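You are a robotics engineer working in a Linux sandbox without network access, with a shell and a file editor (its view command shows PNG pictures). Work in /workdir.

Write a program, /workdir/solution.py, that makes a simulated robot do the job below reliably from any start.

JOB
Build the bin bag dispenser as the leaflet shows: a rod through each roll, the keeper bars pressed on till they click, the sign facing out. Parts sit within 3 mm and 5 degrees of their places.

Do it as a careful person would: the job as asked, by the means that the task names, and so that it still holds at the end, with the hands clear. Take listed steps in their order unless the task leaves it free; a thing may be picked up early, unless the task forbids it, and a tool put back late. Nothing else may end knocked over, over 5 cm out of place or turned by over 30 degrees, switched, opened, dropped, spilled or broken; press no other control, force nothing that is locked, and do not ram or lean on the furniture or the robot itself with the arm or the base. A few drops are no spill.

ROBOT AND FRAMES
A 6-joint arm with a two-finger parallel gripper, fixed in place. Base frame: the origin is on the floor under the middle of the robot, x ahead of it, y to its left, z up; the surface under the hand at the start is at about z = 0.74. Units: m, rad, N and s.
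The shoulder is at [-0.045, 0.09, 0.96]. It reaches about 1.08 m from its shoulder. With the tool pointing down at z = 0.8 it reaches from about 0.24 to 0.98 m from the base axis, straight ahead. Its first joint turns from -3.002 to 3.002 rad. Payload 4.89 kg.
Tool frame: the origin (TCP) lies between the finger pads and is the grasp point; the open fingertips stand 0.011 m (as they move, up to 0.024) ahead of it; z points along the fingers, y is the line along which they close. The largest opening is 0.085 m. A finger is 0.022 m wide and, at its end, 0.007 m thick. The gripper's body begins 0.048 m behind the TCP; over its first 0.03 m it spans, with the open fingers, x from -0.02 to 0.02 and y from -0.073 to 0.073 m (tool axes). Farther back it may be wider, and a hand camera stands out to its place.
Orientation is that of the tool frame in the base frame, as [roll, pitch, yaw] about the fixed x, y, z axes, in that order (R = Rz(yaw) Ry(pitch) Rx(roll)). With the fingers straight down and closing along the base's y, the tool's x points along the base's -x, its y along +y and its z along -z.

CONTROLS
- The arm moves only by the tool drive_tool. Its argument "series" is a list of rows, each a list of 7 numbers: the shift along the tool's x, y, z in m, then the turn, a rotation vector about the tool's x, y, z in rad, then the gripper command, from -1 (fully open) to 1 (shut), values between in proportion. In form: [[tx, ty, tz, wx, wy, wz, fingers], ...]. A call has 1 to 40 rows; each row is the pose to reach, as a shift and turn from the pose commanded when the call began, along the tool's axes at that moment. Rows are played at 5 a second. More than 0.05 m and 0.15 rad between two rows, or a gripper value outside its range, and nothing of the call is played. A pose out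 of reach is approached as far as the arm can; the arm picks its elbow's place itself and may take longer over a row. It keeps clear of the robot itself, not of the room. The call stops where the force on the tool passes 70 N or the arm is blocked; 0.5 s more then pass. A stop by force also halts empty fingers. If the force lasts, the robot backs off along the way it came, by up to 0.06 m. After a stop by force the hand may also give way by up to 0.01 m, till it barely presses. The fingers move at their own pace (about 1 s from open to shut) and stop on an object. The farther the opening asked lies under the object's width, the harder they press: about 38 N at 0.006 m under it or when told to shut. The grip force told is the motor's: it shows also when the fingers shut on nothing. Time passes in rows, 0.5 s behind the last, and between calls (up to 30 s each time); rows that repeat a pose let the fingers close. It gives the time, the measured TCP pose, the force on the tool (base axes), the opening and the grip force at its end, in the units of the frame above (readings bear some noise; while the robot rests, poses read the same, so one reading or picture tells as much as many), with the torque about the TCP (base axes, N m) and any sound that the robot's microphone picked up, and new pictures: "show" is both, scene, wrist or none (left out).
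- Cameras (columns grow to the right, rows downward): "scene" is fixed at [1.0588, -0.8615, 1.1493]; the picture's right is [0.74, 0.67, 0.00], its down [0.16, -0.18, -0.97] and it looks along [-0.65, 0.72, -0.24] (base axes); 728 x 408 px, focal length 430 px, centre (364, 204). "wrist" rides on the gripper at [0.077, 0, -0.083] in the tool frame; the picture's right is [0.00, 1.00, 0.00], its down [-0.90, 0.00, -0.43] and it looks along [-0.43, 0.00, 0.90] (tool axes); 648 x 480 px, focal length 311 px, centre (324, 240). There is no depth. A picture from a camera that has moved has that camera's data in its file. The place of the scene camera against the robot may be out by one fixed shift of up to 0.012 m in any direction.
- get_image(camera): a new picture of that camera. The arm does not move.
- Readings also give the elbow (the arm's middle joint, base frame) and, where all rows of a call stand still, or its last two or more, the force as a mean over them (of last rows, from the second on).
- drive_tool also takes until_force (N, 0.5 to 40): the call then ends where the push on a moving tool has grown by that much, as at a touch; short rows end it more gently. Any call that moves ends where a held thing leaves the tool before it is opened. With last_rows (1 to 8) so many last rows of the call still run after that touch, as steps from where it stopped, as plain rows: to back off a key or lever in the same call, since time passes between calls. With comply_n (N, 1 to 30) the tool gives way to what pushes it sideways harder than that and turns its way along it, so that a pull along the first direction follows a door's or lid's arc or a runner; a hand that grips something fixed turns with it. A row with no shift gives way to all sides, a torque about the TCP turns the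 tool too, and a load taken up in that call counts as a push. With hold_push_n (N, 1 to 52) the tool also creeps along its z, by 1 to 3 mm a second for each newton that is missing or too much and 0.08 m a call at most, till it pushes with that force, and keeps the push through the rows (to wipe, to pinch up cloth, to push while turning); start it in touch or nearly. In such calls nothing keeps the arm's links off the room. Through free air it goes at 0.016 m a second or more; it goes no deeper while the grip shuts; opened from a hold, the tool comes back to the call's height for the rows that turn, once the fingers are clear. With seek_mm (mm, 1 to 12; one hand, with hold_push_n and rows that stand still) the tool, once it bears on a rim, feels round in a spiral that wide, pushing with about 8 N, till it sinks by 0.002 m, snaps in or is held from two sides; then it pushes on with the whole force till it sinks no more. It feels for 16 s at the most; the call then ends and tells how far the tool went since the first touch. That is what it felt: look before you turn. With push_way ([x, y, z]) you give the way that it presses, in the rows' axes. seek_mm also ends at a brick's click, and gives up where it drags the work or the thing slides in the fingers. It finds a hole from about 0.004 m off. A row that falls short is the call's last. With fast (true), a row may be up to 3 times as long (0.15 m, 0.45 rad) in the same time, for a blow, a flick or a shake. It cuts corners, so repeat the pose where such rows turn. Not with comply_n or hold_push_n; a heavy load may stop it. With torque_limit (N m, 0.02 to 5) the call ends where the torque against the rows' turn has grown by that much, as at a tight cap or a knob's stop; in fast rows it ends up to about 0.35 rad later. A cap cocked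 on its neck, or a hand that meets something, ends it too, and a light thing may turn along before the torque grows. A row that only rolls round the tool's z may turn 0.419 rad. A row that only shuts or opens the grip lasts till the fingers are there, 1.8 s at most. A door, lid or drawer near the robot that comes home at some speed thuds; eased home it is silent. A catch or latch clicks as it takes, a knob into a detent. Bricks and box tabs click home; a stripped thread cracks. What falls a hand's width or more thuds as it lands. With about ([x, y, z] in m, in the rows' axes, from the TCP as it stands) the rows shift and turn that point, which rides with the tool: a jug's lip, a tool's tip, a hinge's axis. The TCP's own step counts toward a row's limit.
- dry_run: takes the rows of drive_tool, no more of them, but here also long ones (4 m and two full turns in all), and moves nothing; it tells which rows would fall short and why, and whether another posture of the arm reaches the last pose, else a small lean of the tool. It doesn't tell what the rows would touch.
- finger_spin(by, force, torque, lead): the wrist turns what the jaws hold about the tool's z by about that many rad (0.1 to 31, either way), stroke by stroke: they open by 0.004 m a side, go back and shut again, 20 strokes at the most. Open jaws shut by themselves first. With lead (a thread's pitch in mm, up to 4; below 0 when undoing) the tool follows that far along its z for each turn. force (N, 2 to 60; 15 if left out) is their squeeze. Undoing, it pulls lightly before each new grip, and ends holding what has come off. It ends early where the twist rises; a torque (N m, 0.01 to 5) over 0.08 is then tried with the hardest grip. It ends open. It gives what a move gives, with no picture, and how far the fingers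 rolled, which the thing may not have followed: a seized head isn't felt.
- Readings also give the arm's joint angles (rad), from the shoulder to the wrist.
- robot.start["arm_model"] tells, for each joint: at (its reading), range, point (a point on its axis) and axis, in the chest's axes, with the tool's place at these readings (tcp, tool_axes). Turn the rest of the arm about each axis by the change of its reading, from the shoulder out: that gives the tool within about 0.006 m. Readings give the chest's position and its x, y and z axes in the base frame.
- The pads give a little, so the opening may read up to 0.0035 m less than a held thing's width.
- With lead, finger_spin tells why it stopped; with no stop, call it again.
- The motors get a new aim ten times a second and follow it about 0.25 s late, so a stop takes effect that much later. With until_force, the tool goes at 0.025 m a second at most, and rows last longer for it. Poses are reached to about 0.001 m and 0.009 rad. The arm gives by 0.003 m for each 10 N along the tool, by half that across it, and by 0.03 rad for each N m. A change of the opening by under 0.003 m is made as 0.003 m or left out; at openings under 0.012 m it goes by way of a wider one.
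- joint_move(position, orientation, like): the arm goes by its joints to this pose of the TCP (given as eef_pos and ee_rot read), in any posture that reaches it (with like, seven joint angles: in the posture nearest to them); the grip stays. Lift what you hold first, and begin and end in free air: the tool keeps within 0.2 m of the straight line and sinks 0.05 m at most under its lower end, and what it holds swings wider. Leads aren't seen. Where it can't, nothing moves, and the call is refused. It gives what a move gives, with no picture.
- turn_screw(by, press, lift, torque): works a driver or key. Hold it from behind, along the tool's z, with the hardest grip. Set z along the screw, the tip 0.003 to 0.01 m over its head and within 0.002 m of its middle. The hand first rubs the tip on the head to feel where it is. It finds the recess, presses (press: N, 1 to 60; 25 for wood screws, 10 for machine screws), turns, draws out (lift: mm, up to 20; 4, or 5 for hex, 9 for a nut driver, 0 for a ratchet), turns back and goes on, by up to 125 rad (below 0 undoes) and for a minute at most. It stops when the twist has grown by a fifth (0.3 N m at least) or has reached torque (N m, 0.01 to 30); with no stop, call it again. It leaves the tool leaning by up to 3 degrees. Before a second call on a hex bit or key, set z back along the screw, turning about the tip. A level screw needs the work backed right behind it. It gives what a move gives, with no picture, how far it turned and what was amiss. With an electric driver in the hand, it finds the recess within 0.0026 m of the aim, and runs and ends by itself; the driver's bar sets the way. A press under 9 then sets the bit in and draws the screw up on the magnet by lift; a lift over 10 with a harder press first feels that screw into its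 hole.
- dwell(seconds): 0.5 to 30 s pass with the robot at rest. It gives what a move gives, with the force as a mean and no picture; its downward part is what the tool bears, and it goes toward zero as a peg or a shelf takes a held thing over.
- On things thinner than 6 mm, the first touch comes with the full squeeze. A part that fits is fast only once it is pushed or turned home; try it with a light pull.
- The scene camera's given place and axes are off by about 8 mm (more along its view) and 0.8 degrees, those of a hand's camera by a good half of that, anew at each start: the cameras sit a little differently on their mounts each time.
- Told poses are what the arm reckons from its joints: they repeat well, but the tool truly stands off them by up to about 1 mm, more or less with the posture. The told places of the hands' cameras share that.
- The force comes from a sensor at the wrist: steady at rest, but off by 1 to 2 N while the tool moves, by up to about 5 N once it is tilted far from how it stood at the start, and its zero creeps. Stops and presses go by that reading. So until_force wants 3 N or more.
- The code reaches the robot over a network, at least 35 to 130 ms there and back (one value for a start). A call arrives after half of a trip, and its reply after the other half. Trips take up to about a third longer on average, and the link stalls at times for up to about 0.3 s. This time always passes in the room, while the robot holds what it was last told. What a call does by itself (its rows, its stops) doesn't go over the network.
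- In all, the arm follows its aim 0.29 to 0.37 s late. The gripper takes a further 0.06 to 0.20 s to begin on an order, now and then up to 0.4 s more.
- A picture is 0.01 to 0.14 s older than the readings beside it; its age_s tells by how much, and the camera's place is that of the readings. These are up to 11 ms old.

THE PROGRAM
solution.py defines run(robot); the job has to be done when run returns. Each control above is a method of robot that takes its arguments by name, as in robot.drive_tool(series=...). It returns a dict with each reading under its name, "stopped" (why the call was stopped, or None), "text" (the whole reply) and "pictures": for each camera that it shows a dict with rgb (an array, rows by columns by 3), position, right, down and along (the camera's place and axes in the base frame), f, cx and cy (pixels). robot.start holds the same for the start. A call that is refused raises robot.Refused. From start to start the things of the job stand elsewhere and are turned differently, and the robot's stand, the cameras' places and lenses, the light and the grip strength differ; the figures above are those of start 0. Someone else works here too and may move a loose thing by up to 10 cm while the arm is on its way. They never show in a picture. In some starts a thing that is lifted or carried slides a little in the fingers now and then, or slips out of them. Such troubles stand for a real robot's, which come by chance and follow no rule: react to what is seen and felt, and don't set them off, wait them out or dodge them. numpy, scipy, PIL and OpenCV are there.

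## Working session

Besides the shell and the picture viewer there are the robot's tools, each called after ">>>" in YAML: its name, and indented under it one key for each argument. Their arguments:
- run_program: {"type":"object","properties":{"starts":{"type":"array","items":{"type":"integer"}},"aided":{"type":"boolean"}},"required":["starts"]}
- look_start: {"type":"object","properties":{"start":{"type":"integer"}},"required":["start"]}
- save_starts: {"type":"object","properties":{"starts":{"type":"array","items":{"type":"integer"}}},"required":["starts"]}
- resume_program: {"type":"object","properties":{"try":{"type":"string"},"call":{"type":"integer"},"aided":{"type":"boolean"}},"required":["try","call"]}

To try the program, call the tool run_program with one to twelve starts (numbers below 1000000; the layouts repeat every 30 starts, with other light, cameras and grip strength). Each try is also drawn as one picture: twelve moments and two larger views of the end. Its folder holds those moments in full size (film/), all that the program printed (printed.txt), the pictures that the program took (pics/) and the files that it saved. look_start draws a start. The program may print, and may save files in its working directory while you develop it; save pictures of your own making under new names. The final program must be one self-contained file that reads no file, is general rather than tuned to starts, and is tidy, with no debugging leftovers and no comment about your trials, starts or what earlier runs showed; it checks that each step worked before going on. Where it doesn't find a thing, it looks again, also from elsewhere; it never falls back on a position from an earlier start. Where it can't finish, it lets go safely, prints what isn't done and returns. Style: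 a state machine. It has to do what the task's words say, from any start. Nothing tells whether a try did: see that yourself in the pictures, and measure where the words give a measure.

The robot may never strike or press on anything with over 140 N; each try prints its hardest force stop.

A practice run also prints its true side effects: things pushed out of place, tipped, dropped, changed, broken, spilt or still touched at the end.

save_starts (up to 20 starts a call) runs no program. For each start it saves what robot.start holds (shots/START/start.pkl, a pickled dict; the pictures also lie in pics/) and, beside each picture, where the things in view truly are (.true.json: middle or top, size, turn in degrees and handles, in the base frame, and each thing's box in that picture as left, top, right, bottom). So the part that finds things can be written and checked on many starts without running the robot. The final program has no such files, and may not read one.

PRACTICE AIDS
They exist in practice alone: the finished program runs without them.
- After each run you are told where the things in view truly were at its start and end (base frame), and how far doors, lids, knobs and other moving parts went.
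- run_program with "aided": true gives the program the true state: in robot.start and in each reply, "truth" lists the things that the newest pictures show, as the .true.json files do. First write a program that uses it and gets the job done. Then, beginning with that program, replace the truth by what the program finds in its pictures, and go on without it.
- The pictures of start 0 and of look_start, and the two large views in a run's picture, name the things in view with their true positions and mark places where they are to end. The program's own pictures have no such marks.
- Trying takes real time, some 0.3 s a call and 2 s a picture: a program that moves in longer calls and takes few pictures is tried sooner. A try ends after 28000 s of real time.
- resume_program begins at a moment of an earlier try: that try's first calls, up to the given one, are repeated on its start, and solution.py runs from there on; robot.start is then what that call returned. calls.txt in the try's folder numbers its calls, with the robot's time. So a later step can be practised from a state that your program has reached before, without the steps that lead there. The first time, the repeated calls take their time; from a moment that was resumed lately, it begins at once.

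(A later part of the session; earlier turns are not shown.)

```bash
cd /workdir; cat src/c_vision.py
```

```text
# ---------------------------------------------------------------- seeing

def between(value, lo, hi, soft):
    return np.clip((value - lo) / soft + 0.5, 0, 1) * np.clip((hi - value) / soft + 0.5, 0, 1)


def told_pose(picture):
    axes = np.column_stack([picture[k] for k in ("right", "down", "along")])
    return Pose(picture["position"], Rotation.from_matrix(axes).as_matrix())


class Camera:
    """The hand camera: its lens, how it really sits against its told place, and the table's grey in it."""

    def __init__(self, picture, tool):
        self.mount, self.error = tool.inv() @ told_pose(picture), Pose()
        self.f, self.centre = picture["f"], vec(picture["cx"], picture["cy"]) - 0.5
        self.size = np.shape(picture["rgb"])[:2]
        self.grey = None
        self.mask_margin = 20

    def project(self, local):
        depth = np.maximum(local[..., 2], 1e-3)
        return local[..., :2] / depth[..., None] * self.f + self.centre, depth

    def beside_hand(self, opening):
        """The pixels that the hand leaves free."""
        hand = np.zeros(self.size, np.uint8)
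        for solid in hand_shape(round(opening * 1000)).solids[:5]:
            pixels, _ = self.project((self.mount @ self.error).inv() @ solid.corners)
            cv2.fillConvexPoly(hand, cv2.convexHull(np.clip(pixels, -4000, 4000).round().astype(np.int32)), 1)
        clear = 1 - cv2.dilate(hand, np.ones((2 * self.mask_margin + 1,) * 2, np.uint8))
        clear[:4] = clear[-4:] = clear[:, :4] = clear[:, -4:] = 0
        return clear

    def learn_grey(self, pictures):
        """Takes the commonest tint among the lighter pixels for that of the table."""
        pixels = np.vstack([cv2.blur(np.asarray(p["rgb"], np.float32), (3, 3))[:self.size[0] // 2:4, ::4].reshape(-1, 3)
                            for p in pictures]) + 1
        light = pixels.mean(1)
        pixels = pixels[light > 0.6 * np.percentile(light, 85)]
        tint = np.log(pixels[:, [0, 2]] / pixels[:, 1:2])
        counts, a, b = np.histogram2d(*tint.T, bins=60, range=[(-0.3, 0.3), (-0.4, 0.2)])
        i, j = np.unravel_index(cv2.GaussianBlur(counts, (0, 0), 1.5).argmax(), counts.shape)
        off = np.linalg.norm(tint - (a[i] + 0.005, b[j] + 0.005), axis=1)
        self.grey = np.median(pixels[off < 0.04], axis=0).astype(np.float32)


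class Edges:
    """Outline points of a part, and for each the edges that the picture shows along its outward normal."""

    def __init__(self, view, part, scene, reach):
        self.view, self.reach = view, reach
        self.points, self.pixels, along, self.across, change, either, self.crease = view.outline(part, scene)
        way = view.project(self.points + 1e-3 * part.pose.R[:, 1])[0] - self.pixels
        self.endwise = np.abs((way * self.across).sum(1)) > 0.6 * np.linalg.norm(way, axis=1)
        self.weight = np.where(either & ~self.crease, 0.5, 1)
        steps = np.arange(-reach - 1.0, reach + 1.01, 0.5)
        line = self.pixels[:, None] + steps[None, :, None] * self.across[:, None]
        profile = sum(view.sample(view.rgb, line + s * along[:, None]) for s in (-1, 0, 1)) / 3
        slope = ((profile[:, 2:] - profile[:, :-2]) * change[:, None]).sum(2)
        slope[either] = np.abs(slope[either])
        a, b, c = slope[:, :-2], slope[:, 1:-1], slope[:, 2:]
        self.strength = np.where((b >= a) & (b > c), b, 0)
        self.shifts = steps[2:-2] + 0.25 * ((a - c) / np.minimum(a - 2 * b + c, -1e-6)).clip(-1, 1)

    @staticmethod
    def sureness(strength):
        return np.clip((strength - 0.02) / 0.04, 0, 1)

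    def strongest(self):
        """How far out each point's strongest edge is, and how surely it is seen."""
        merit = self.strength * (1 - 0.5 * (self.shifts / self.reach) ** 2)
        pick = np.arange(len(merit)), merit.argmax(1)
        return self.shifts[pick], self.sureness(merit[pick]) * self.weight

    def merits(self):
        """How much each edge counts; a point's weaker edges count for a little less than its strongest."""
        relative = self.strength / (self.strength.max(1, keepdims=True) + 1e-9)
        return self.sureness(self.strength) * (0.4 + 0.6 * relative) * self.weight[:, None]

    def support(self, points):
        """For each set of moved outline points, the share of side points plus that of end points that lie on edges."""
        bump = np.exp(-0.5 * (np.arange(-5, 6) / 2.0) ** 2)
        hits = np.zeros((len(self.points), self.strength.shape[1] + 12))
        for k, height in enumerate(bump):
            band = hits[:, 1 + k:1 + k + self.strength.shape[1]]
            np.maximum(band, height * self.sureness(self.strength), out=band)
        hits -= cv2.blur(hits, (25, 1))
        shift = ((self.view.project(points)[0] - self.pixels) * self.across).sum(-1)
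        column = np.clip(np.round(2 * (shift + self.reach)).astype(int) + 6, 0, hits.shape[1] - 1)
        share = np.where(self.endwise, 1 / max(self.endwise.sum(), 3), 1 / max((~self.endwise).sum(), 8))
        return hits[np.arange(len(self.points)), column] @ share


class View:
    """One picture of the hand camera."""

    def __init__(self, picture, opening, camera):
        self.told, self.camera, self.opening = told_pose(picture), camera, opening
        self.rgb = cv2.GaussianBlur(np.asarray(picture["rgb"], np.float32), (0, 0), 0.7) / camera.grey
        self.clear = camera.beside_hand(opening)
        self.maps = {}

    @property
    def pose(self):
        return self.told @ self.camera.error

    @classmethod
    def of_fingers(cls, shots, camera):
        """What stays the same in pictures taken at one opening, as a view in the tool frame."""
        picture, opening = shots[0]
        view = cls({**picture, "rgb": np.median([p["rgb"] for p, _ in shots], axis=0)}, opening, camera)
        view.told, view.clear = camera.mount, np.ones_like(view.clear)
        return view

    def project(self, points):
        return self.camera.project(self.pose.inv() @ points)

    def rays(self, pixels):
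        local = np.column_stack([(pixels - self.camera.centre) / self.camera.f, np.ones(len(pixels))])
        return (local / np.linalg.norm(local, axis=1, keepdims=True)) @ self.pose.R.T

    @cached_property
    def shades(self):
        """Each pixel's lightness, and how much redder and bluer than green it is."""
        r, g, b = (cv2.GaussianBlur(self.rgb, (0, 0), 0.7) + 0.03).transpose(2, 0, 1)
        return (r + g + b) / 3, np.log(r / g), np.log(b / g)

    def within(self, *bands):
        return math.prod(between(shade, *band) for shade, band in zip(self.shades, bands))

    def likeness(self, paint):
        """How much each pixel looks like this paint, from 0 to 1."""
        if paint not in self.maps:
            self.maps[paint] = self.within(*BANDS[paint])
            if paint == SLATE:
                self.maps[paint] = np.maximum(self.maps[paint], self.within(*PLAIN_SLATE))
        return self.maps[paint]

    def standing_out(self, paint):
        """How much each pixel looks like a part of this paint and unlike the table or a shadow."""
        light = self.shades[0]

        def lighter(size):
            return light / (cv2.morphologyEx(light, cv2.MORPH_OPEN, np.ones((size, size), np.uint8)) + 0.02)

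        if paint == STEEL:
            glint = between(lighter(9), 1.2, 99, 0.2) * between(light, 1.3, 99, 0.3)
            return cv2.dilate(glint * self.likeness(STEEL), np.ones((2, 2), np.uint8))
        if paint == WHITE:
            white = self.likeness(WHITE) * between(lighter(55), 1.08, 99, 0.1) * between(light, 1.15, 99, 0.15)
            return np.max([white] + [self.likeness(k) for k in (BLUE, GREEN, BLACK)], axis=0)
        return self.within(*PLAIN_SLATE) if paint == SLATE else self.likeness(paint)

    @staticmethod
    def sample(image, pixels):
        """Values of an image at pixels given as rows of points."""
        if not pixels.size:
            return np.zeros(pixels.shape[:2] + image.shape[2:])
        pixels = pixels.astype(np.float32)
        return cv2.remap(image, pixels[..., 0], pixels[..., 1], cv2.INTER_LINEAR)

    def shows(self, pixels):
        return self.sample(self.clear, pixels[None])[0] > 0

    def outline(self, part, scene):
        """Edge points of a part at which this view should show a change of paint or, from close by, of shade.

        Creases and bare steel may be lighter on either side, so their edges count either way.
        """
        shape, pose, eye = part.shape, part.pose, self.pose.p
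        sight = pose.inv() @ eye - shape.points
        front1, front2 = (shape.face1 * sight).sum(1) > 0, (shape.face2 * sight).sum(1) > 0
        close = (np.linalg.norm(sight, axis=1) < 0.2) & (part.width > 0)
        index = np.flatnonzero(np.where(close | (shape.paints != shape.paints[0]), front1 | front2, front1 != front2))
        points = pose @ shape.points[index]
        pixels, depth = self.project(points)
        along = self.project(points + 1e-3 * shape.tangents[index] @ pose.R.T)[0] - pixels
        stretch = np.linalg.norm(along, axis=1) + 1e-9
        along /= stretch[:, None]
        keep = (depth > 0.03) & (stretch > 0.1e-3 * self.camera.f / depth) & self.shows(pixels)
        index, points, pixels, along = (a[keep] for a in (index, points, pixels, along))
        across = along[:, ::-1] * (1, -1)
        distance = np.linalg.norm(points - eye, axis=1)
        (d1, p1, n1), (d2, p2, n2) = (cast(scene, eye, self.rays(pixels + s * across)) for s in (-0.8, 0.8))
        own = shape.paints[index]
        crease = close[index] & (p1 == p2) & ((n1 * n2).sum(1) < 0.85) & (np.abs(along[:, 0]) > 0.9)
        first = np.where(crease, np.abs(d1 - distance) < np.abs(d2 - distance), p1 == own)
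        keep = ((p1 != p2) | crease) & (p1 != PRINT) & (p2 != PRINT) & (np.where(first, p1, p2) == own)
        keep &= np.abs(np.where(first, d1, d2) - distance) < 0.03
        keep &= np.where(first, d2, d1) > distance - 0.003
        change = COLOURS[p2] - COLOURS[p1]
        either = crease | (np.minimum(p1, p2) <= PALE) & (np.maximum(p1, p2) == STEEL)
        change -= change.mean(1, keepdims=True) * np.maximum(BY_TINT[p1], BY_TINT[p2])[:, None]
        change[either] = 1.0
        size = np.linalg.norm(change, axis=1)
        keep &= size > 0.1
        outward = np.where(first, 1.0, -1.0)[:, None]
        return (points[keep], pixels[keep], along[keep], (across * outward)[keep],
                (change * outward)[keep] / size[keep, None], either[keep], crease[keep])

    def surface(self, part, scene):
        """A grid of the pixels in which the part should show, with its paint there."""
        corners, _ = self.project(part.pose @ part.shape.corners)
        lo, hi = np.clip([corners.min(0), corners.max(0)], 0, self.camera.size[::-1])
        pixels = np.mgrid[lo[0]:hi[0]:3.0, lo[1]:hi[1]:3.0].reshape(2, -1).T
        pixels = pixels[self.shows(pixels)]
        depth, paint, _ = cast([part], self.pose.p, self.rays(pixels))
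        pixels, depth, paint = (a[paint != NOTHING] for a in (pixels, depth, paint))
        keep = cast([p for p in scene if p is not part], self.pose.p, self.rays(pixels))[0] > depth
        return pixels[keep], paint[keep]

    def colours(self, part, scene):
        """For pixels in which the part should show a telling paint, how much they look like it."""
        return [self.likeness(k)[int(v), int(u)] for (u, v), k in zip(*self.surface(part, scene))
                if k not in (PALE, PRINT)]

    def hidden(self, points, scene):
        """Which of the points are out of the picture or behind something."""
        sight = points - self.pose.p
        lengths = np.linalg.norm(sight, axis=1)
        return ~self.shows(self.project(points)[0]) | (cast(scene, self.pose.p, sight / lengths[:, None])[0] < lengths - 0.004)

    def glint_shift(self, rod, scene, reach):
        """How far a rod is shifted along itself, by where the glint on it ends; None if no such ends are seen."""
        step, axis = 0.00025, rod.pose.R[:, 1]
        half, margin = round((ROD_HALF - 0.001) / step), 40
        count = round(reach / step) + half + margin
        facing = upright(rod.pose, self.pose.p - rod.centre).R
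        line = rod.centre + ROD_R * facing[:, 2] + np.arange(-count, count + 1)[:, None] * step * axis
        across = np.arange(-8, 9)[:, None] * 0.001 * facing[:, 0]
        light = self.sample(self.rgb.mean(2), self.project(line[:, None] + across)[0])
        ridge = (light[:, 5:-5].max(1) - np.maximum(light[:, 0], light[:, -1])).clip(0)
        hidden = self.hidden(line, [part for part in scene if part is not rod])
        fall = -gaussian_filter1d(np.where(hidden, 0, ridge), 7, order=1) * 18
        fall[binary_dilation(hidden, iterations=12)] = np.nan
        ends = np.array([-fall[margin:-margin - 2 * half], fall[margin + 2 * half:-margin]])
        merit = np.sqrt(np.nan_to_num(ends).clip(0)).sum(0) * ~(ends < 0.08).any(0)
        return merit.argmax() * step - reach if merit.max() > 0.35 else None

    def face_colours(self, part, scene, x, y, z):
        """The colours at those points of a grid in the part's frame that this view shows."""
        points = part.pose @ np.stack(np.meshgrid(x, y, z), -1).reshape(-1, 3)
        return self.sample(self.rgb, self.project(points[~self.hidden(points, scene)])[0][None])[0] + 0.03

    def blue_field(self, sign, scene):
        """How blue the picture is where the blue field of the sign's print should be."""
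        r, _, b = self.face_colours(sign, scene, -0.002, np.linspace(-0.068, -0.032, 12), np.linspace(0.006, 0.03, 9)).T
        return np.log(b / r).sum() / max(len(r), 20)

    def groove(self, keeper, scene):
        """How much darker the picture is along the middle of the keeper bar's underside than along its rims."""
        left, middle, right = (self.face_colours(keeper, scene, x, np.linspace(-0.09, 0.09, 40), 0)[:, 0]
                               for x in (-0.0058, 0, 0.0058))
        facing = unit(keeper.centre - self.pose.p) @ keeper.pose.R[:, 2]
        if facing < 0.3 or min(map(len, (left, middle, right))) < 8:
            return 0.0
        return 1 - np.median(middle) / min(np.median(left), np.median(right))


class Freedom:
    """The motions open to a part, and how far each is expected to go.

    `spread` has six entries: shifts along, then turns about, the axes of `frame`.
    """

    def __init__(self, part, spread, frame=None):
        self.part, self.spread = part, np.array(spread, float)
        self.offset = part.pose.inv() @ (frame or part.pose)
        self.free = np.flatnonzero(self.spread)
        self.moved = np.zeros(6)

    def rates(self, points, pull):
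        frame = self.part.pose @ self.offset
        return np.hstack([pull @ frame.R, np.cross(points - frame.p, pull) @ frame.R])[:, self.free]

    def step(self, values):
        change = np.zeros(6)
        change[self.free] = values
        self.moved += change
        self.part.local = self.part.local @ self.offset @ Pose(change[:3], turn(change[3:])) @ self.offset.inv()


WIDE, NARROW, FINE = (9, 7, 5, 4, 3, 2.5), (5, 4, 3, 2.5), (2, 2)


def settle(rates, shifts, merits, spread, gone, change, scales):
    """Robust least squares in which each point follows the one of its edges that suits it best.

    Returns how well the points then lie on edges, and the change of the unknowns.
    """
    rows = np.arange(len(rates))
    for scale in scales:
        weights = merits / (1 + ((shifts - (rates @ change)[:, None]) / scale) ** 2)
        pick = rows, weights.argmax(1)
        normal = (rates.T * weights[pick]) @ rates + np.diag(spread ** -2)
        change = np.linalg.solve(normal, rates.T @ (weights[pick] * shifts[pick]) - gone / spread ** 2)
    return weights[pick].sum() - 0.5 * (((gone + change) / spread) ** 2).sum(), change


def fit(views, scene, freedoms, reaches=NARROW, calibrate=False, fingers=None):
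    """Moves parts (and, to calibrate, the camera on its mount) till their outlines lie on seen edges.

    `fingers` is a view in the tool frame whose finger pads then tie the camera to the hand.
    """
    camera = views[0].camera
    ends = np.cumsum([0] + [len(f.free) for f in freedoms])
    swell, mount = [0.3], [0.005, 0.005, 0.008, 0.008, 0.008, 0.008]
    spread = np.concatenate([f.spread[f.free] for f in freedoms] + [swell] + [mount] * calibrate)
    sights = [(view, part, scene, 1) for view, part in product(views, scene)
              if not part.threaded and any(part.goes_with(freedom.part) for freedom in freedoms)]
    if fingers:
        pads = Part("pads", pads_shape(fingers.opening))
        sights.append((fingers, pads, [pads], 20))
    for reach in reaches:
        blocks = []
        for view, part, around, weight in sights:
            edges = Edges(view, part, around, reach)
            local = view.pose.inv() @ edges.points
            slant = -(edges.across * local[:, :2]).sum(1) / local[:, 2]
            pull = np.column_stack([edges.across, slant]) * camera.f / local[:, 2:]
            rates = np.zeros((len(local), len(spread)))
            for k, freedom in enumerate(freedoms):
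                if part.goes_with(freedom.part):
                    rates[:, ends[k]:ends[k + 1]] = freedom.rates(edges.points, pull @ view.pose.R.T)
                    rates[:, ends[-1]] = ~edges.crease
            if calibrate:
                rates[:, -6:] = np.column_stack([-pull, -np.cross(local, pull)])
            shift, trust = edges.strongest()
            blocks.append((rates, shift[:, None], weight * trust[:, None], edges.shifts, weight * edges.merits()))
        rates, strongest, trust, shifts, merits = (np.concatenate(b) for b in zip(*blocks))
        spread[ends[-1]] = min(0.3, (0.5 * trust.sum() + 1e-9) ** -0.5)
        gone, still = np.zeros(len(spread)), np.zeros(len(spread))
        gone[:ends[-1]] = np.concatenate([f.moved[f.free] for f in freedoms])
        _, change = settle(rates, strongest, trust, spread, gone, still, reach / np.array([1, 2, 4, 6, 6]))
        if reach <= NARROW[0]:
            tries = [settle(rates, shifts, merits, spread, gone, start, (1.2, 0.8, 0.6, 0.6)) for start in (still, change)]
            _, change = max(tries, key=lambda result: result[0])
        for k, freedom in enumerate(freedoms):
            freedom.step(change[ends[k]:ends[k + 1]])
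        if calibrate:
            camera.error = camera.error @ Pose(change[-6:-3], turn(change[-3:]))


def align(view, scene, part, frame, shifts, turns):
    """Tries every pair of a shift and a turn (in the axes of `frame`) on a part, and makes the likeliest one."""
    edges = Edges(view, part, scene, 45)
    local, best = frame.inv() @ edges.points, (-math.inf, Pose())
    for rotvec in turns:
        merit = edges.support(frame @ (local @ turn(rotvec).T + shifts[:, None]))
        merit -= 20 * np.linalg.norm(shifts, axis=1) + np.linalg.norm(rotvec)
        if merit.max() > best[0]:
            best = merit.max(), Pose(shifts[merit.argmax()], turn(rotvec))
    part.pose = frame @ best[1] @ frame.inv() @ part.pose


Evidence = namedtuple("Evidence", "sides ends colour")


def evidence(views, scene, *parts, slack=1.3):
    """The shares of the parts' side edges, end edges and surface that the views bear out."""
    hits, endwise, colours = [], [], []
    for view, part in product(views, parts):
        edges = Edges(view, part, scene, slack + 1.7)
        shift, trust = edges.strongest()
        hits.append((trust > 0.2) & (np.abs(shift) < slack))
        endwise.append(edges.endwise)
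        colours += view.colours(part, scene)
    hits, endwise = np.concatenate(hits), np.concatenate(endwise)
    sides = hits[~endwise] if (~endwise).sum() >= 8 else hits
    return Evidence(sides.sum() / max(len(sides), 8), hits[endwise].sum() / max(endwise.sum(), 3),
                    sum(colours) / max(len(colours), 10))


def search(views, parts, centre, reach, yaws, count):
    """Where on the table the parts, moved as one, match the pictures' colours best.

    Returns motions that map present poses to found ones, the best first.
    """
    cell = 0.004
    frame = flat(*parts[0].centre[:2], 0, parts[0].pose.yaw)
    corners = frame.inv() @ np.vstack([p.pose @ p.shape.corners for p in parts])
    size = int(np.linalg.norm(corners[:, :2], axis=1).max() / cell) + 4
    line = np.arange(-size, size + 0.1, 0.5) * cell
    spots = np.stack(np.meshgrid(line, line, [2.0]), -1).reshape(-1, 3)
    depth, paint, _ = cast(parts, frame @ spots, np.tile(-UP, (len(spots), 1)))
    away, nearest = distance_transform_edt((paint == NOTHING).reshape(len(line), -1), return_indices=True)
    spots[:, 2] = 2.0 - depth.reshape(away.shape)[tuple(nearest)].ravel()
    rim = ((away > 2) & (away < 7)).ravel()
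    use = ((paint != NOTHING) | rim) & (paint != STEEL) & (paint != PRINT)
    spots, paint = spots[use], paint[use]
    zone = (spots[:, 1] > corners[:, 1].max() - 0.015) * 1 - (spots[:, 1] < corners[:, 1].min() + 0.015)
    telling = set(paint) - {NOTHING, PALE, WHITE, BORE}
    unlike = {view: 1 - np.max([view.likeness(k) for k in telling], axis=0) for view in views}

    line = np.arange(-size - int(reach / cell), size + int(reach / cell) + 1) * cell
    ground = np.stack(np.meshgrid(line + centre[0], line + centre[1]), -1)
    tier, layers = np.round(spots[:, 2] / max(0.01, np.ptp(spots[:, 2]) / 8)), []
    for kind, height in sorted(set(zip(paint, tier))):
        members = (paint == kind) & (tier == height)
        if members.sum() < 9:
            continue
        plane = np.dstack([ground, np.full(ground.shape[:2], spots[members, 2].mean())])
        total, seen = 0.08, 0.2
        for view in views:
            alike = view.likeness(kind) if kind != NOTHING else unlike[view]
            pixels, _ = view.project(plane)
            clear = view.sample(view.clear, pixels)
            total, seen = total + view.sample(alike, pixels) * clear, seen + clear
        layers += [((kind, z), spots[members & (zone == z), :2], (total / seen).astype(np.float32))
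                   for z in (-1, 0, 1) if (members & (zone == z)).sum() > 8]

    best, best_yaw = 0.0, 0.0
    for yaw in yaws:
        sums, counts = {}, Counter()
        for key, members, image in layers:
            cells = np.round(members @ turn(UP * yaw)[:2, :2].T / cell).astype(int).clip(-size, size) + size
            stamp = np.zeros((2 * size + 1, 2 * size + 1), np.float32)
            np.add.at(stamp, (cells[:, 1], cells[:, 0]), 1)
            sums[key] = sums.get(key, 0) + cv2.matchTemplate(image, stamp, cv2.TM_CCORR)
            counts[key] += len(members)
        score = np.mean([np.log(np.maximum(sums[k] / counts[k], 0) + 0.03) for k in sums], axis=0) + 10
        best_yaw, best = np.where(score > best, yaw, best_yaw), np.maximum(score, best)

    found = []
    for _ in range(count):
        i, j = np.unravel_index(best.argmax(), best.shape)
        found.append(flat(*ground[i + size, j + size], 0, best_yaw[i, j]) @ frame.inv())
        best[max(i - 6, 0):i + 7, max(j - 6, 0):j + 7] = 0
    return found


class Hunt:
    """Looks for a long part in any pose, by patches of its colour that the known things do not account for.

    Poses are given as arrays of the part's middles and axes.
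    """

    def __init__(self, views, scene, part):
        self.views, self.part = views, part
        self.images = [self.image_of(view, scene) for view in views]
        length, rim = part.shape.half[1], 0.008
        middle, tips = np.linspace(-0.8, 0.8, 13) * length, length - vec(0.004, 0.009, 0.015)
        across = [0] if part.shape.paints[0] == STEEL else [-0.75, 0, 0.75]
        groups = [(0.6, product(middle, across, [0]))]
        for s in (-1, 1):
            groups += [(0.2, product(s * tips, across, [0])), (-0.3, product(middle, [s], [s * rim])),
                       (-0.15, product(s * (length + rim * vec(0.6, 1.2)), across, [0]))]
        groups = [(share, list(spots)) for share, spots in groups]
        self.spots = np.vstack([spots for _, spots in groups])
        self.shares = np.concatenate([[share / len(spots)] * len(spots) for share, spots in groups])

    def image_of(self, view, scene):
        """For each pixel: how much it looks like the part, whether that tells anything, and the scene's distance."""
        rows, columns = view.camera.size
        pixels = np.mgrid[1:columns:3.0, 1:rows:3.0].T
        depth, paint, _ = cast(scene, view.pose.p, view.rays(pixels.reshape(-1, 2)))
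        own = self.part.shape.paints[0]
        rivals = [own, BOARD, PRINT] + [STEEL, WHITE, BLUE, GREEN, BLACK, BORE] * (own in (STEEL, WHITE, BLACK))
        depth, taken = (cv2.resize(a.reshape(pixels.shape[:2]).astype(np.float32), (columns, rows),
                                   interpolation=cv2.INTER_NEAREST) for a in (depth.clip(0, 9), np.isin(paint, rivals)))
        alike = view.standing_out(own)
        telling = view.clear * (1 - alike * cv2.dilate(taken, np.ones((5, 5), np.uint8)))
        return np.dstack([alike * telling, telling, depth]).astype(np.float32)

    def merit(self, p, R, images=None, least=0.7):
        """How well each pose fills a patch in every view; `least` is the share of the part that has to show."""
        half, total = self.part.shape.half * (1, 0, 1), 0.0
        for view, image in zip(self.views, images or self.images):
            side = np.cross(R[:, :, 1], p - view.pose.p)
            side /= np.linalg.norm(side, axis=1, keepdims=True)
            corner = half * np.sign(np.einsum("nij,ni->nj", R, side))
            across = side * half[0] if self.part.round else np.einsum("nij,nj->ni", R, corner)
            points = p[:, None] + self.spots @ np.stack([R[:, :, 1], across, side], 1)
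            alike, telling, depth = view.sample(image, view.project(points)[0]).transpose(2, 0, 1)
            shown = np.linalg.norm(points - view.pose.p, axis=2) < depth + 0.006
            total += (alike * shown) @ self.shares / np.maximum((telling * shown) @ self.shares.clip(0), least)
        return total / len(self.views)

    def merit_of(self, poses, least=0.7):
        return self.merit(np.array([q @ self.part.shape.middle for q in poses]), np.array([q.R for q in poses]), least=least)

    def seeds(self, centre, reach, chance):
        """Poses through pairs of places that look like the part in all views."""
        places = np.r_[centre[:2], TABLE_Z] + chance.uniform((-reach, -reach, 0), (reach, reach, 0.11), (600, 500, 3))
        votes = 0.0
        for view, image in zip(self.views, self.images):
            alike, telling, _ = view.sample(image, view.project(places)[0]).transpose(2, 0, 1)
            votes += alike - 0.6 * telling
        places = places.reshape(-1, 3)[np.argsort(-votes.ravel() - 0.2 * chance.random(votes.size))[:3000]]
        a, b = places[chance.integers(len(places), size=(2, 100000))]
        apart = np.linalg.norm(a - b, axis=1) / self.part.shape.half[1]
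        a, b = (q[(apart > 0.7) & (apart < 2)][:6000] for q in (a, b))
        y = (a - b) / np.linalg.norm(a - b, axis=1, keepdims=True)
        x = np.cross(y, chance.normal(size=y.shape))
        x /= np.linalg.norm(x, axis=1, keepdims=True)
        return (a + b) / 2, np.stack([x, y, np.cross(x, y)], 2)

    def poses(self, centre, reach, count):
        """The likeliest poses, unlike each other, that a random climb from the seeds ends in."""
        chance, half = np.random.default_rng(0), self.part.shape.half
        p, R = self.seeds(centre, reach, chance)
        for blur, stride, keep in ((4, 0.012, 600), (2, 0.005, 300), (0.8, 0.002, 150)) if len(p) else ():
            images = [np.dstack([cv2.GaussianBlur(image[..., :2], (0, 0), blur), image[..., 2]]) for image in self.images]
            merit = self.merit(p, R, images)
            p, R, merit = (a[np.argsort(-merit)[:keep]] for a in (p, R, merit))
            for _ in range(90):
                step = chance.normal(size=(len(p), 6)) * (chance.random((len(p), 6)) < 0.5) * stride
                new_R = R @ Rotation.from_rotvec(step[:, 3:] / (half[1], 0.02, half[1])).as_matrix()
                new_p = p + np.einsum("nij,nj->ni", R, step[:, :3])
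                under = np.abs(new_R[:, 2, 1]) * half[1] + half[0] if self.part.round else np.abs(new_R[:, 2]) @ half
                new_p[:, 2] = np.maximum(new_p[:, 2], TABLE_Z + under)
                new = self.merit(new_p, new_R, images)
                p[new > merit], R[new > merit], merit = new_p[new > merit], new_R[new > merit], np.maximum(merit, new)
        found = []
        for k in np.argsort(-merit) if len(p) else ():
            if all(np.linalg.norm(p[k] - q.p) > 0.012 or abs(R[k][:, 1] @ q.R[:, 1]) < 0.98 for q in found):
                found.append(Pose(p[k], R[k]))
        return [pose @ Pose(-self.part.shape.middle) for pose in found[:count]]
```

```bash
cd /workdir; cat src/d_arm.py src/e_bench.py
```

```text
# ---------------------------------------------------------------- the arm

class Setback(Exception):
    """A step did not work as it should."""


class Kinematics:
    """The arm in its elbow-up posture: what it reaches, and where its links are then."""

    UPPER, FORE, SIDE, WRIST, TOOL = 0.425, 0.392, 0.134, 0.1, 0.242
    LINK_RADIUS = 0.06
    MAST = (-0.17, -0.16)
    ROLL_LIMIT = 2.99

    def __init__(self, start):
        self.origin = vec(*start["chest position"]) + (0.06, 0.0, 0.0)

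    def solve(self, pose):
        """Returns the last joint's angle, the reach to spare and the joints from the elbow on."""
        z = pose.R[:, 2]
        wrist = pose.p - self.TOOL * z - self.origin
        swing = heading_of(wrist) - math.asin(min(1.0, self.SIDE / max(math.hypot(*wrist[:2]), 1e-6)))
        out, side = level(swing), level(swing + math.pi / 2)
        link = unit(np.cross(z, side))
        roll = math.atan2(np.cross(-link, pose.R[:, 0]) @ z, -link @ pose.R[:, 0])
        fore_end = wrist - self.WRIST * link - self.SIDE * side
        reach = np.linalg.norm(fore_end)
        lift = math.atan2(fore_end[2], fore_end @ out) + math.acos(
            min(1.0, (reach ** 2 + self.UPPER ** 2 - self.FORE ** 2) / (2 * reach * self.UPPER)))
        elbow = self.UPPER * (out * math.cos(lift) + UP * math.sin(lift))
        spare = min(self.UPPER + self.FORE - 0.006 - reach, reach - 0.135, fore_end @ out - 0.08,
                    0.92 - abs(z @ side), math.dist(elbow[:2], self.MAST) - 0.135, (self.ROLL_LIMIT - abs(roll)) / 8)
        joints = [elbow, fore_end, wrist - self.WRIST * link, wrist, wrist + 0.06 * z]
        return roll, spare, np.array(joints) + self.origin

    def spare(self, pose):
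        return self.solve(pose)[1]

    def links(self, pose):
        joints = self.solve(pose)[2]
        return np.linspace(joints[:-1], joints[1:], 9).reshape(-1, 3)

    def with_roll(self, p, z, roll):
        """The pose at `p` that points along `z` with the last joint at `roll`."""
        x = unit(np.cross(level(heading_of(p) + math.pi / 2), z) + 1e-9)
        pose = Pose(p, np.column_stack([x, np.cross(z, x), z]))
        return pose @ Pose(R=turn(UP * (roll - self.solve(pose)[0])))

    def drawn_in(self, pose):
        """The pose shifted level, towards the middle of the arm's range, till the arm reaches it with ease."""
        wrist = pose.p - self.TOOL * pose.R[:, 2] - self.origin
        way = level(heading_of(wrist)) * np.sign(0.5 - math.hypot(*wrist[:2]))
        roll = np.clip(self.solve(pose)[0], 0.06 - self.ROLL_LIMIT, self.ROLL_LIMIT - 0.06)
        for distance in np.arange(0, 0.3, 0.01):
            drawn = self.with_roll(pose.p + way * distance, pose.R[:, 2], roll) if distance else pose
            if self.spare(drawn) > 0.006:
                return drawn
        return pose

    def sweep(self, a, b):
        """A way from a to b that swings round the arm's foot and turns the last joint within its range."""
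        def polar(pose):
            wrist = pose.p - self.TOOL * pose.R[:, 2] - self.origin
            azimuth = heading_of(wrist)
            return np.r_[azimuth, math.hypot(*wrist[:2]), pose.p[2], self.solve(pose)[0],
                         turn(-UP * azimuth) @ pose.R[:, 2]]

        first, last = polar(a), polar(b)

        def way(s):
            azimuth, radius, height, roll, *z = first + s * (last - first)
            z = turn(UP * azimuth) @ unit(z)
            return self.with_roll(np.r_[(self.origin + level(azimuth) * radius + self.TOOL * z)[:2], height], z, roll)

        return way


def straight(a, b):
    swing = rotvec_of(a.R.T @ b.R)
    return lambda s: Pose(a.p + s * (b.p - a.p), a.R @ turn(s * swing))


def distances(a, b):
    return np.linalg.norm(b.p - a.p), np.linalg.norm(rotvec_of(a.R.T @ b.R))


def steps(way, length=0.04):
    """Poses along a way, after its start, near enough to each other to be rows."""
    count = 1
    while True:
        poses = [way(k / count) for k in range(count + 1)]
        excess = (np.array([distances(a, b) for a, b in zip(poses, poses[1:])]) / (length, 0.14)).max()
        if excess <= 1 or count > 200:
            return poses[1:]
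        count = math.ceil(count * min(excess, 8))


class Arm:
    """Drives the tool through poses given in the base frame; `aim` is the pose that was last commanded."""

    FULL_OPENING = 0.085

    def __init__(self, robot):
        self.robot, self.sounds = robot, []
        self.read(robot.start)
        self.aim, self.asked = self.pose, self.opening

    def read(self, reading):
        self.reading = reading
        self.pose = Pose(reading["eef_pos"], Rotation.from_euler("xyz", reading["ee_rot"]).as_matrix())
        if reading.get("heard"):
            self.sounds.append(str(reading["heard"]))

    @property
    def opening(self):
        return self.reading["opening"]

    @property
    def force(self):
        return vec(*self.reading["ft_force"])

    def picture(self):
        return (self.reading.get("pictures") or {}).get("wrist") or \
            self.robot.get_image(camera="wrist")["pictures"]["wrist"]

    def play(self, poses, **options):
        """One call; tells whether all of its rows were played."""
        fingers = float(np.clip(1 - 2 * self.asked / self.FULL_OPENING, -1, 1))
        rows = [[*q.p.tolist(), *rotvec_of(q.R).tolist(), fingers] for q in (self.aim.inv() @ p for p in poses)]
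        held = self.opening if self.asked == 0 and self.reading["gripper_force"] > 10 else 0.0
        try:
            self.read(self.robot.drive_tool(series=rows, **options))
        except self.robot.Refused as refusal:
            raise Setback(f"a move was refused ({refusal})") from refusal
        arrived = not self.reading["stopped"] and not any(key.startswith("out of reach") for key in self.reading)
        if arrived:
            self.aim = straight(poses[-1], self.pose)(0.25 if np.linalg.norm(self.force) < 3 else 0.0)
        else:
            line = [straight(a, b)(s) for a, b in zip([self.aim] + poses, poses) for s in np.linspace(0, 1, 21)]
            self.aim = min(line, key=lambda pose: np.dot(distances(pose, self.pose), (1, 0.05)))
            if distances(self.aim, self.pose)[0] > 0.005:
                self.aim = self.pose
        if held > 0.002 and self.opening < 0.4 * held:
            raise Setback("the part has slipped out of the fingers")
        return arrived

    def grip(self, opening):
        self.asked = opening
        self.play([self.aim])

    def follow(self, poses, rest=2, **options):
        poses = poses + poses[-1:] * rest
        return all(self.play(poses[first:first + 40], **options) for first in range(0, len(poses), 40))

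    def move(self, goal, length=0.02, **options):
        if not self.follow(steps(straight(self.aim, goal), length), **options):
            raise Setback("the arm was held up on its way")

    def feel(self, goal, force, length=0.004):
        """Goes slowly towards the pose; tells whether it got there without meeting that force."""
        return self.follow(steps(straight(self.aim, goal), length), rest=0, until_force=force)


# ---------------------------------------------------------------- the things on the table

ON_TABLE = (0.01, 0.01, 0, 0, 0, 0.1)
IN_SLOT = (0.0003, 0.006, 0, 0, 0.03, 0.003)
IN_CRADLE = (0.001, 0.008, 0, 0, 0, 0.01)
LENGTHWISE = (0, 0.008, 0, 0, 0, 0)
ASTRAY = (0.004, 0.004, 0.004, 0.05, 0.05, 0.05)
IN_HAND = (0.004, 0.0004, 0.004, 0.004, 0.04, 0.004)

STANDING = Pose((0, 0, ROLL_HALF), turn((-math.pi / 2, 0, 0)))


class Bench:
    """What is known of the things on the table."""

    def __init__(self):
        self.table = Part("table", None, local=flat(0, 0, TABLE_Z))
        self.astray = Part("heap", None, self.table)       # carries the parts that lie or lean anyhow
        self.hand = Part("hand", None)
        self.base = Part("base", base_shape(), self.table)
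        self.rack = Part("plate rack", rack_shape(), self.table)
        self.rest = Part("rod rest", rest_shape(), self.table)
        self.leaflet = Part("leaflet", leaflet_shape(), self.table)
        self.plates = [Part("side plate", plate_shape(), self.rack, flat(x, 0, RACK_FLOOR), 0.006)
                       for x in (-RACK_PITCH, 0)]
        self.sign = Part("sign", sign_shape(), self.rack, flat(RACK_PITCH, 0, RACK_FLOOR), 0.004)
        self.rods = [Part("rod", rod_shape(), self.rest, flat(x, 0, REST_ROD_Z), 2 * ROD_R)
                     for x in (-REST_PITCH, 0, REST_PITCH)]
        self.rolls = [Part(f"{name} roll", roll_shape(paint), self.table, STANDING, 2 * ROLL_R)
                      for name, paint in (("blue", BLUE), ("green", GREEN), ("black", BLACK))]
        self.keepers = [Part("keeper bar", keeper_shape(), self.table, width=0.016) for _ in range(2)]
        self.parts = [self.base, self.rack, self.rest, self.leaflet, *self.rolls, *self.keepers,
                      *self.plates, self.sign, *self.rods]
        for part in self.parts:
            part.lost = part.carrier is self.table

    @property
    def scene(self):
        return [part for part in self.parts if part.known]

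    def group(self, part):
        """The part and all that it carries."""
        return [part] + [p for p in self.parts if p is not part and p.goes_with(part) and not p.lost]

    def root(self, part):
        """The thing on the table, or in the hand, that carries the part."""
        return part if part.carrier in (self.table, self.astray, self.hand) else self.root(part.carrier)

    def freedom(self, part):
        if part.carrier is self.hand:
            return Freedom(part, IN_HAND, self.hand.pose)
        if part.carrier in (self.table, self.astray):
            return Freedom(part, ON_TABLE if part.carrier is self.table else ASTRAY, Pose(part.centre))
        if part.round:
            return Freedom(part, LENGTHWISE if part in self.rods else IN_CRADLE, upright(part.pose))
        return Freedom(part, IN_SLOT)

    def refine(self, views, part, reaches=NARROW):
        """Fits the part together with what carries it and what that carries."""
        fit(views, self.scene, [self.freedom(p) for p in self.group(self.root(part)) if not p.threaded], reaches)

    def confirm(self, views, part):
        """Tells whether the views show the part about where it is thought to be, and if so takes its place from them."""
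        if part in self.rods:
            shift = views[0].glint_shift(part, self.scene, 0.015)
            part.local = part.local @ Pose((0, shift or 0, 0))
            return shift is not None
        group = self.group(self.root(part))
        before = [p.local for p in group]
        for reaches in (NARROW, WIDE):
            self.refine(views, part, reaches)
            if self.borne_out(views, part):
                return True
            for p, local in zip(group, before):
                p.local = local
        return False

    def confirm_held(self, view, part, leeway=1):
        """The same for the held part, which may have slid and swung between the pads."""
        def refined():
            self.refine([view], part, FINE)
            seen = evidence([view], self.scene, part)
            return (seen.sides + seen.ends if seen.ends > 0.3 and seen.colour > 0.5 else 0.0), part.local

        before = part.local
        merit, local = refined()
        if merit < 1.7:
            part.local = before
            shifts = np.array(list(product(np.arange(-12, 12.1, 0.5), (-0.4, 0, 0.4), np.arange(-6, 12.1)))) / 1000
            for scale in (leeway, leeway / 4):
                align(view, self.scene, part, self.hand.pose, shifts * scale,
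                      np.outer(np.arange(-12, 13) * 0.015 * scale, EYE[1]))
            merit, local = max((1.1 * merit, local), refined(), key=lambda result: result[0])
        part.local = local if merit else before
        return merit > 0

    def confirm_as_one(self, view, thing):
        """The same for a thing on the table and all on it, taken as one piece."""
        before = thing.local
        for reaches in (NARROW, WIDE):
            fit([view], self.scene, [self.freedom(thing)], reaches)
            seen = evidence([view], self.scene, *self.group(thing), slack=2.0)
            if seen.sides > 0.5 and seen.ends > 0.3:
                return True
            thing.local = before
        return False

    def borne_out(self, views, part):
        seen = evidence(views, self.scene, part)
        return seen.sides > 0.45 and seen.ends > 0.3 and seen.colour > 0.5

    def gone(self, view):
        """The things on the table that the view shows not to be where they were."""
        scene = self.scene
        colours = {p: view.colours(p, scene) for p in scene if p.carrier in (self.table, self.astray) and p is not self.leaflet}
        return [part for part, values in colours.items() if len(values) > 60 and np.mean(values) < 0.35]

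    def lose(self, part):
        """Notes that a part has to be looked for."""
        if part.carrier is self.hand:
            part.put_on(self.astray, part.pose.moved(UP * (TABLE_Z + 0.03 - part.centre[2])))
            part.tumbled = True
        else:
            part.berths = [(part.carrier, part.local)]
        for rod in self.rods:
            if rod.carrier is part and not rod.lost:
                self.lose(rod)
        part.lost = True

    def calibrate(self, views, reaches, fingers=None):
        freedoms = [self.freedom(part) for part in self.scene]
        fit(views, self.scene, [Freedom(self.table, (0, 0, 0.0005, 0, 0, 0))] + freedoms, reaches, True, fingers)

    def merit(self, views, scene, parts, slack=1.3):
        return np.mean([np.prod(evidence(views, scene, p, slack=max(slack, 3.0 * (p in self.rods)))) ** (1 / 3) for p in parts])

    def find(self, views, part, centre, reach, slack=1.3):
        """Searches the views for a thing on the table; tells whether they show it."""
        group, start = self.group(part), part.pose
        others = [p for p in self.scene if p not in group]
        round_about = abs(start.R[2, 1]) > 0.9
        yaws = [0.0] if round_about else np.radians(np.arange(0, 360, 4))
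        best = None, 0.0
        for rank, motion in enumerate(search(views, group, centre, reach, yaws, 16)):
            if rank >= 2 and best[1] > 0.72:
                break
            part.pose = motion @ start
            if any(part.gap(other, 0.0) < -0.006 for other in others):
                continue
            fit(views, others + group, [self.freedom(part)], WIDE)
            if any(part.gap(other, 0.0) < -0.006 for other in others):
                continue
            merit = self.merit(views, others + group, group, slack)
            if merit > best[1]:
                best = part.pose, merit
        part.lost = best[1] < 0.55
        part.pose = start if part.lost else best[0]
        return not part.lost

    def find_again(self, views, part, centre, reach):
        """The same for a lost part, which may be back in a berth or lie anyhow."""
        scene = self.scene
        hunt, best = Hunt(views, scene, part), (0.5, None, part.carrier, part.local)
        for in_berth in self.guesses(hunt, centre, reach):
            merit = hunt.merit_of([part.pose], 0.3 if part.threaded else 0.7)[0]
            if part not in self.rods:
                merit = 0.75 * self.merit(views, scene + [part], [part]) + 0.25 * merit
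            if in_berth or all(part.gap(other, 0.0) > -0.003 for other in scene if other is not part.carrier):
                best = max(best, (merit + 0.06 * in_berth, in_berth, part.carrier, part.local), key=lambda entry: entry[0])
            part.lost = True
        _, in_berth, part.carrier, part.local = best
        part.lost, part.tumbled = in_berth is None, part.tumbled or not in_berth
        return not part.lost

    def guesses(self, hunt, centre, reach):
        """Puts the hunted part in each of its likely places in turn, and yields whether that is a berth."""
        part, views, scene = hunt.part, hunt.views, self.scene + [hunt.part]
        for carrier, local in [berth for berth in part.berths if berth[0] is not self.table] + [part.home]:
            part.carrier, part.local = carrier, local
            if not carrier.known or carrier is self.table and not self.find(views, part, centre, reach):
                continue
            if carrier.shape:
                poses = [part.pose @ Pose((0, shift, 0)) for shift in np.arange(-0.12, 0.12, 0.002)]
                part.pose = poses[hunt.merit_of(poses, 0.3).argmax()]
            if part not in self.rods:
                fit(views, scene, [self.freedom(part)], WIDE)
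            yield True
        for pose, half_turn in product(hunt.poses(centre, reach, 5), (0, math.pi)[:1 + (part in self.plates)]):
            part.put_on(self.astray, upright(pose) if part.round else pose)
            part.pose = part.flipped(0, half_turn, 0)
            if part not in self.rods:
                fit(views, scene, [Freedom(part, np.multiply(ASTRAY, 3), Pose(part.centre))], WIDE)
            for roll in self.rolls if part in self.rods else ():
                if roll.known and part.gap(roll, 0.0) < -0.005 and abs(part.pose.R[:, 1] @ roll.pose.R[:, 1]) > 0.93:
                    part.put_on(roll)
            yield False
```

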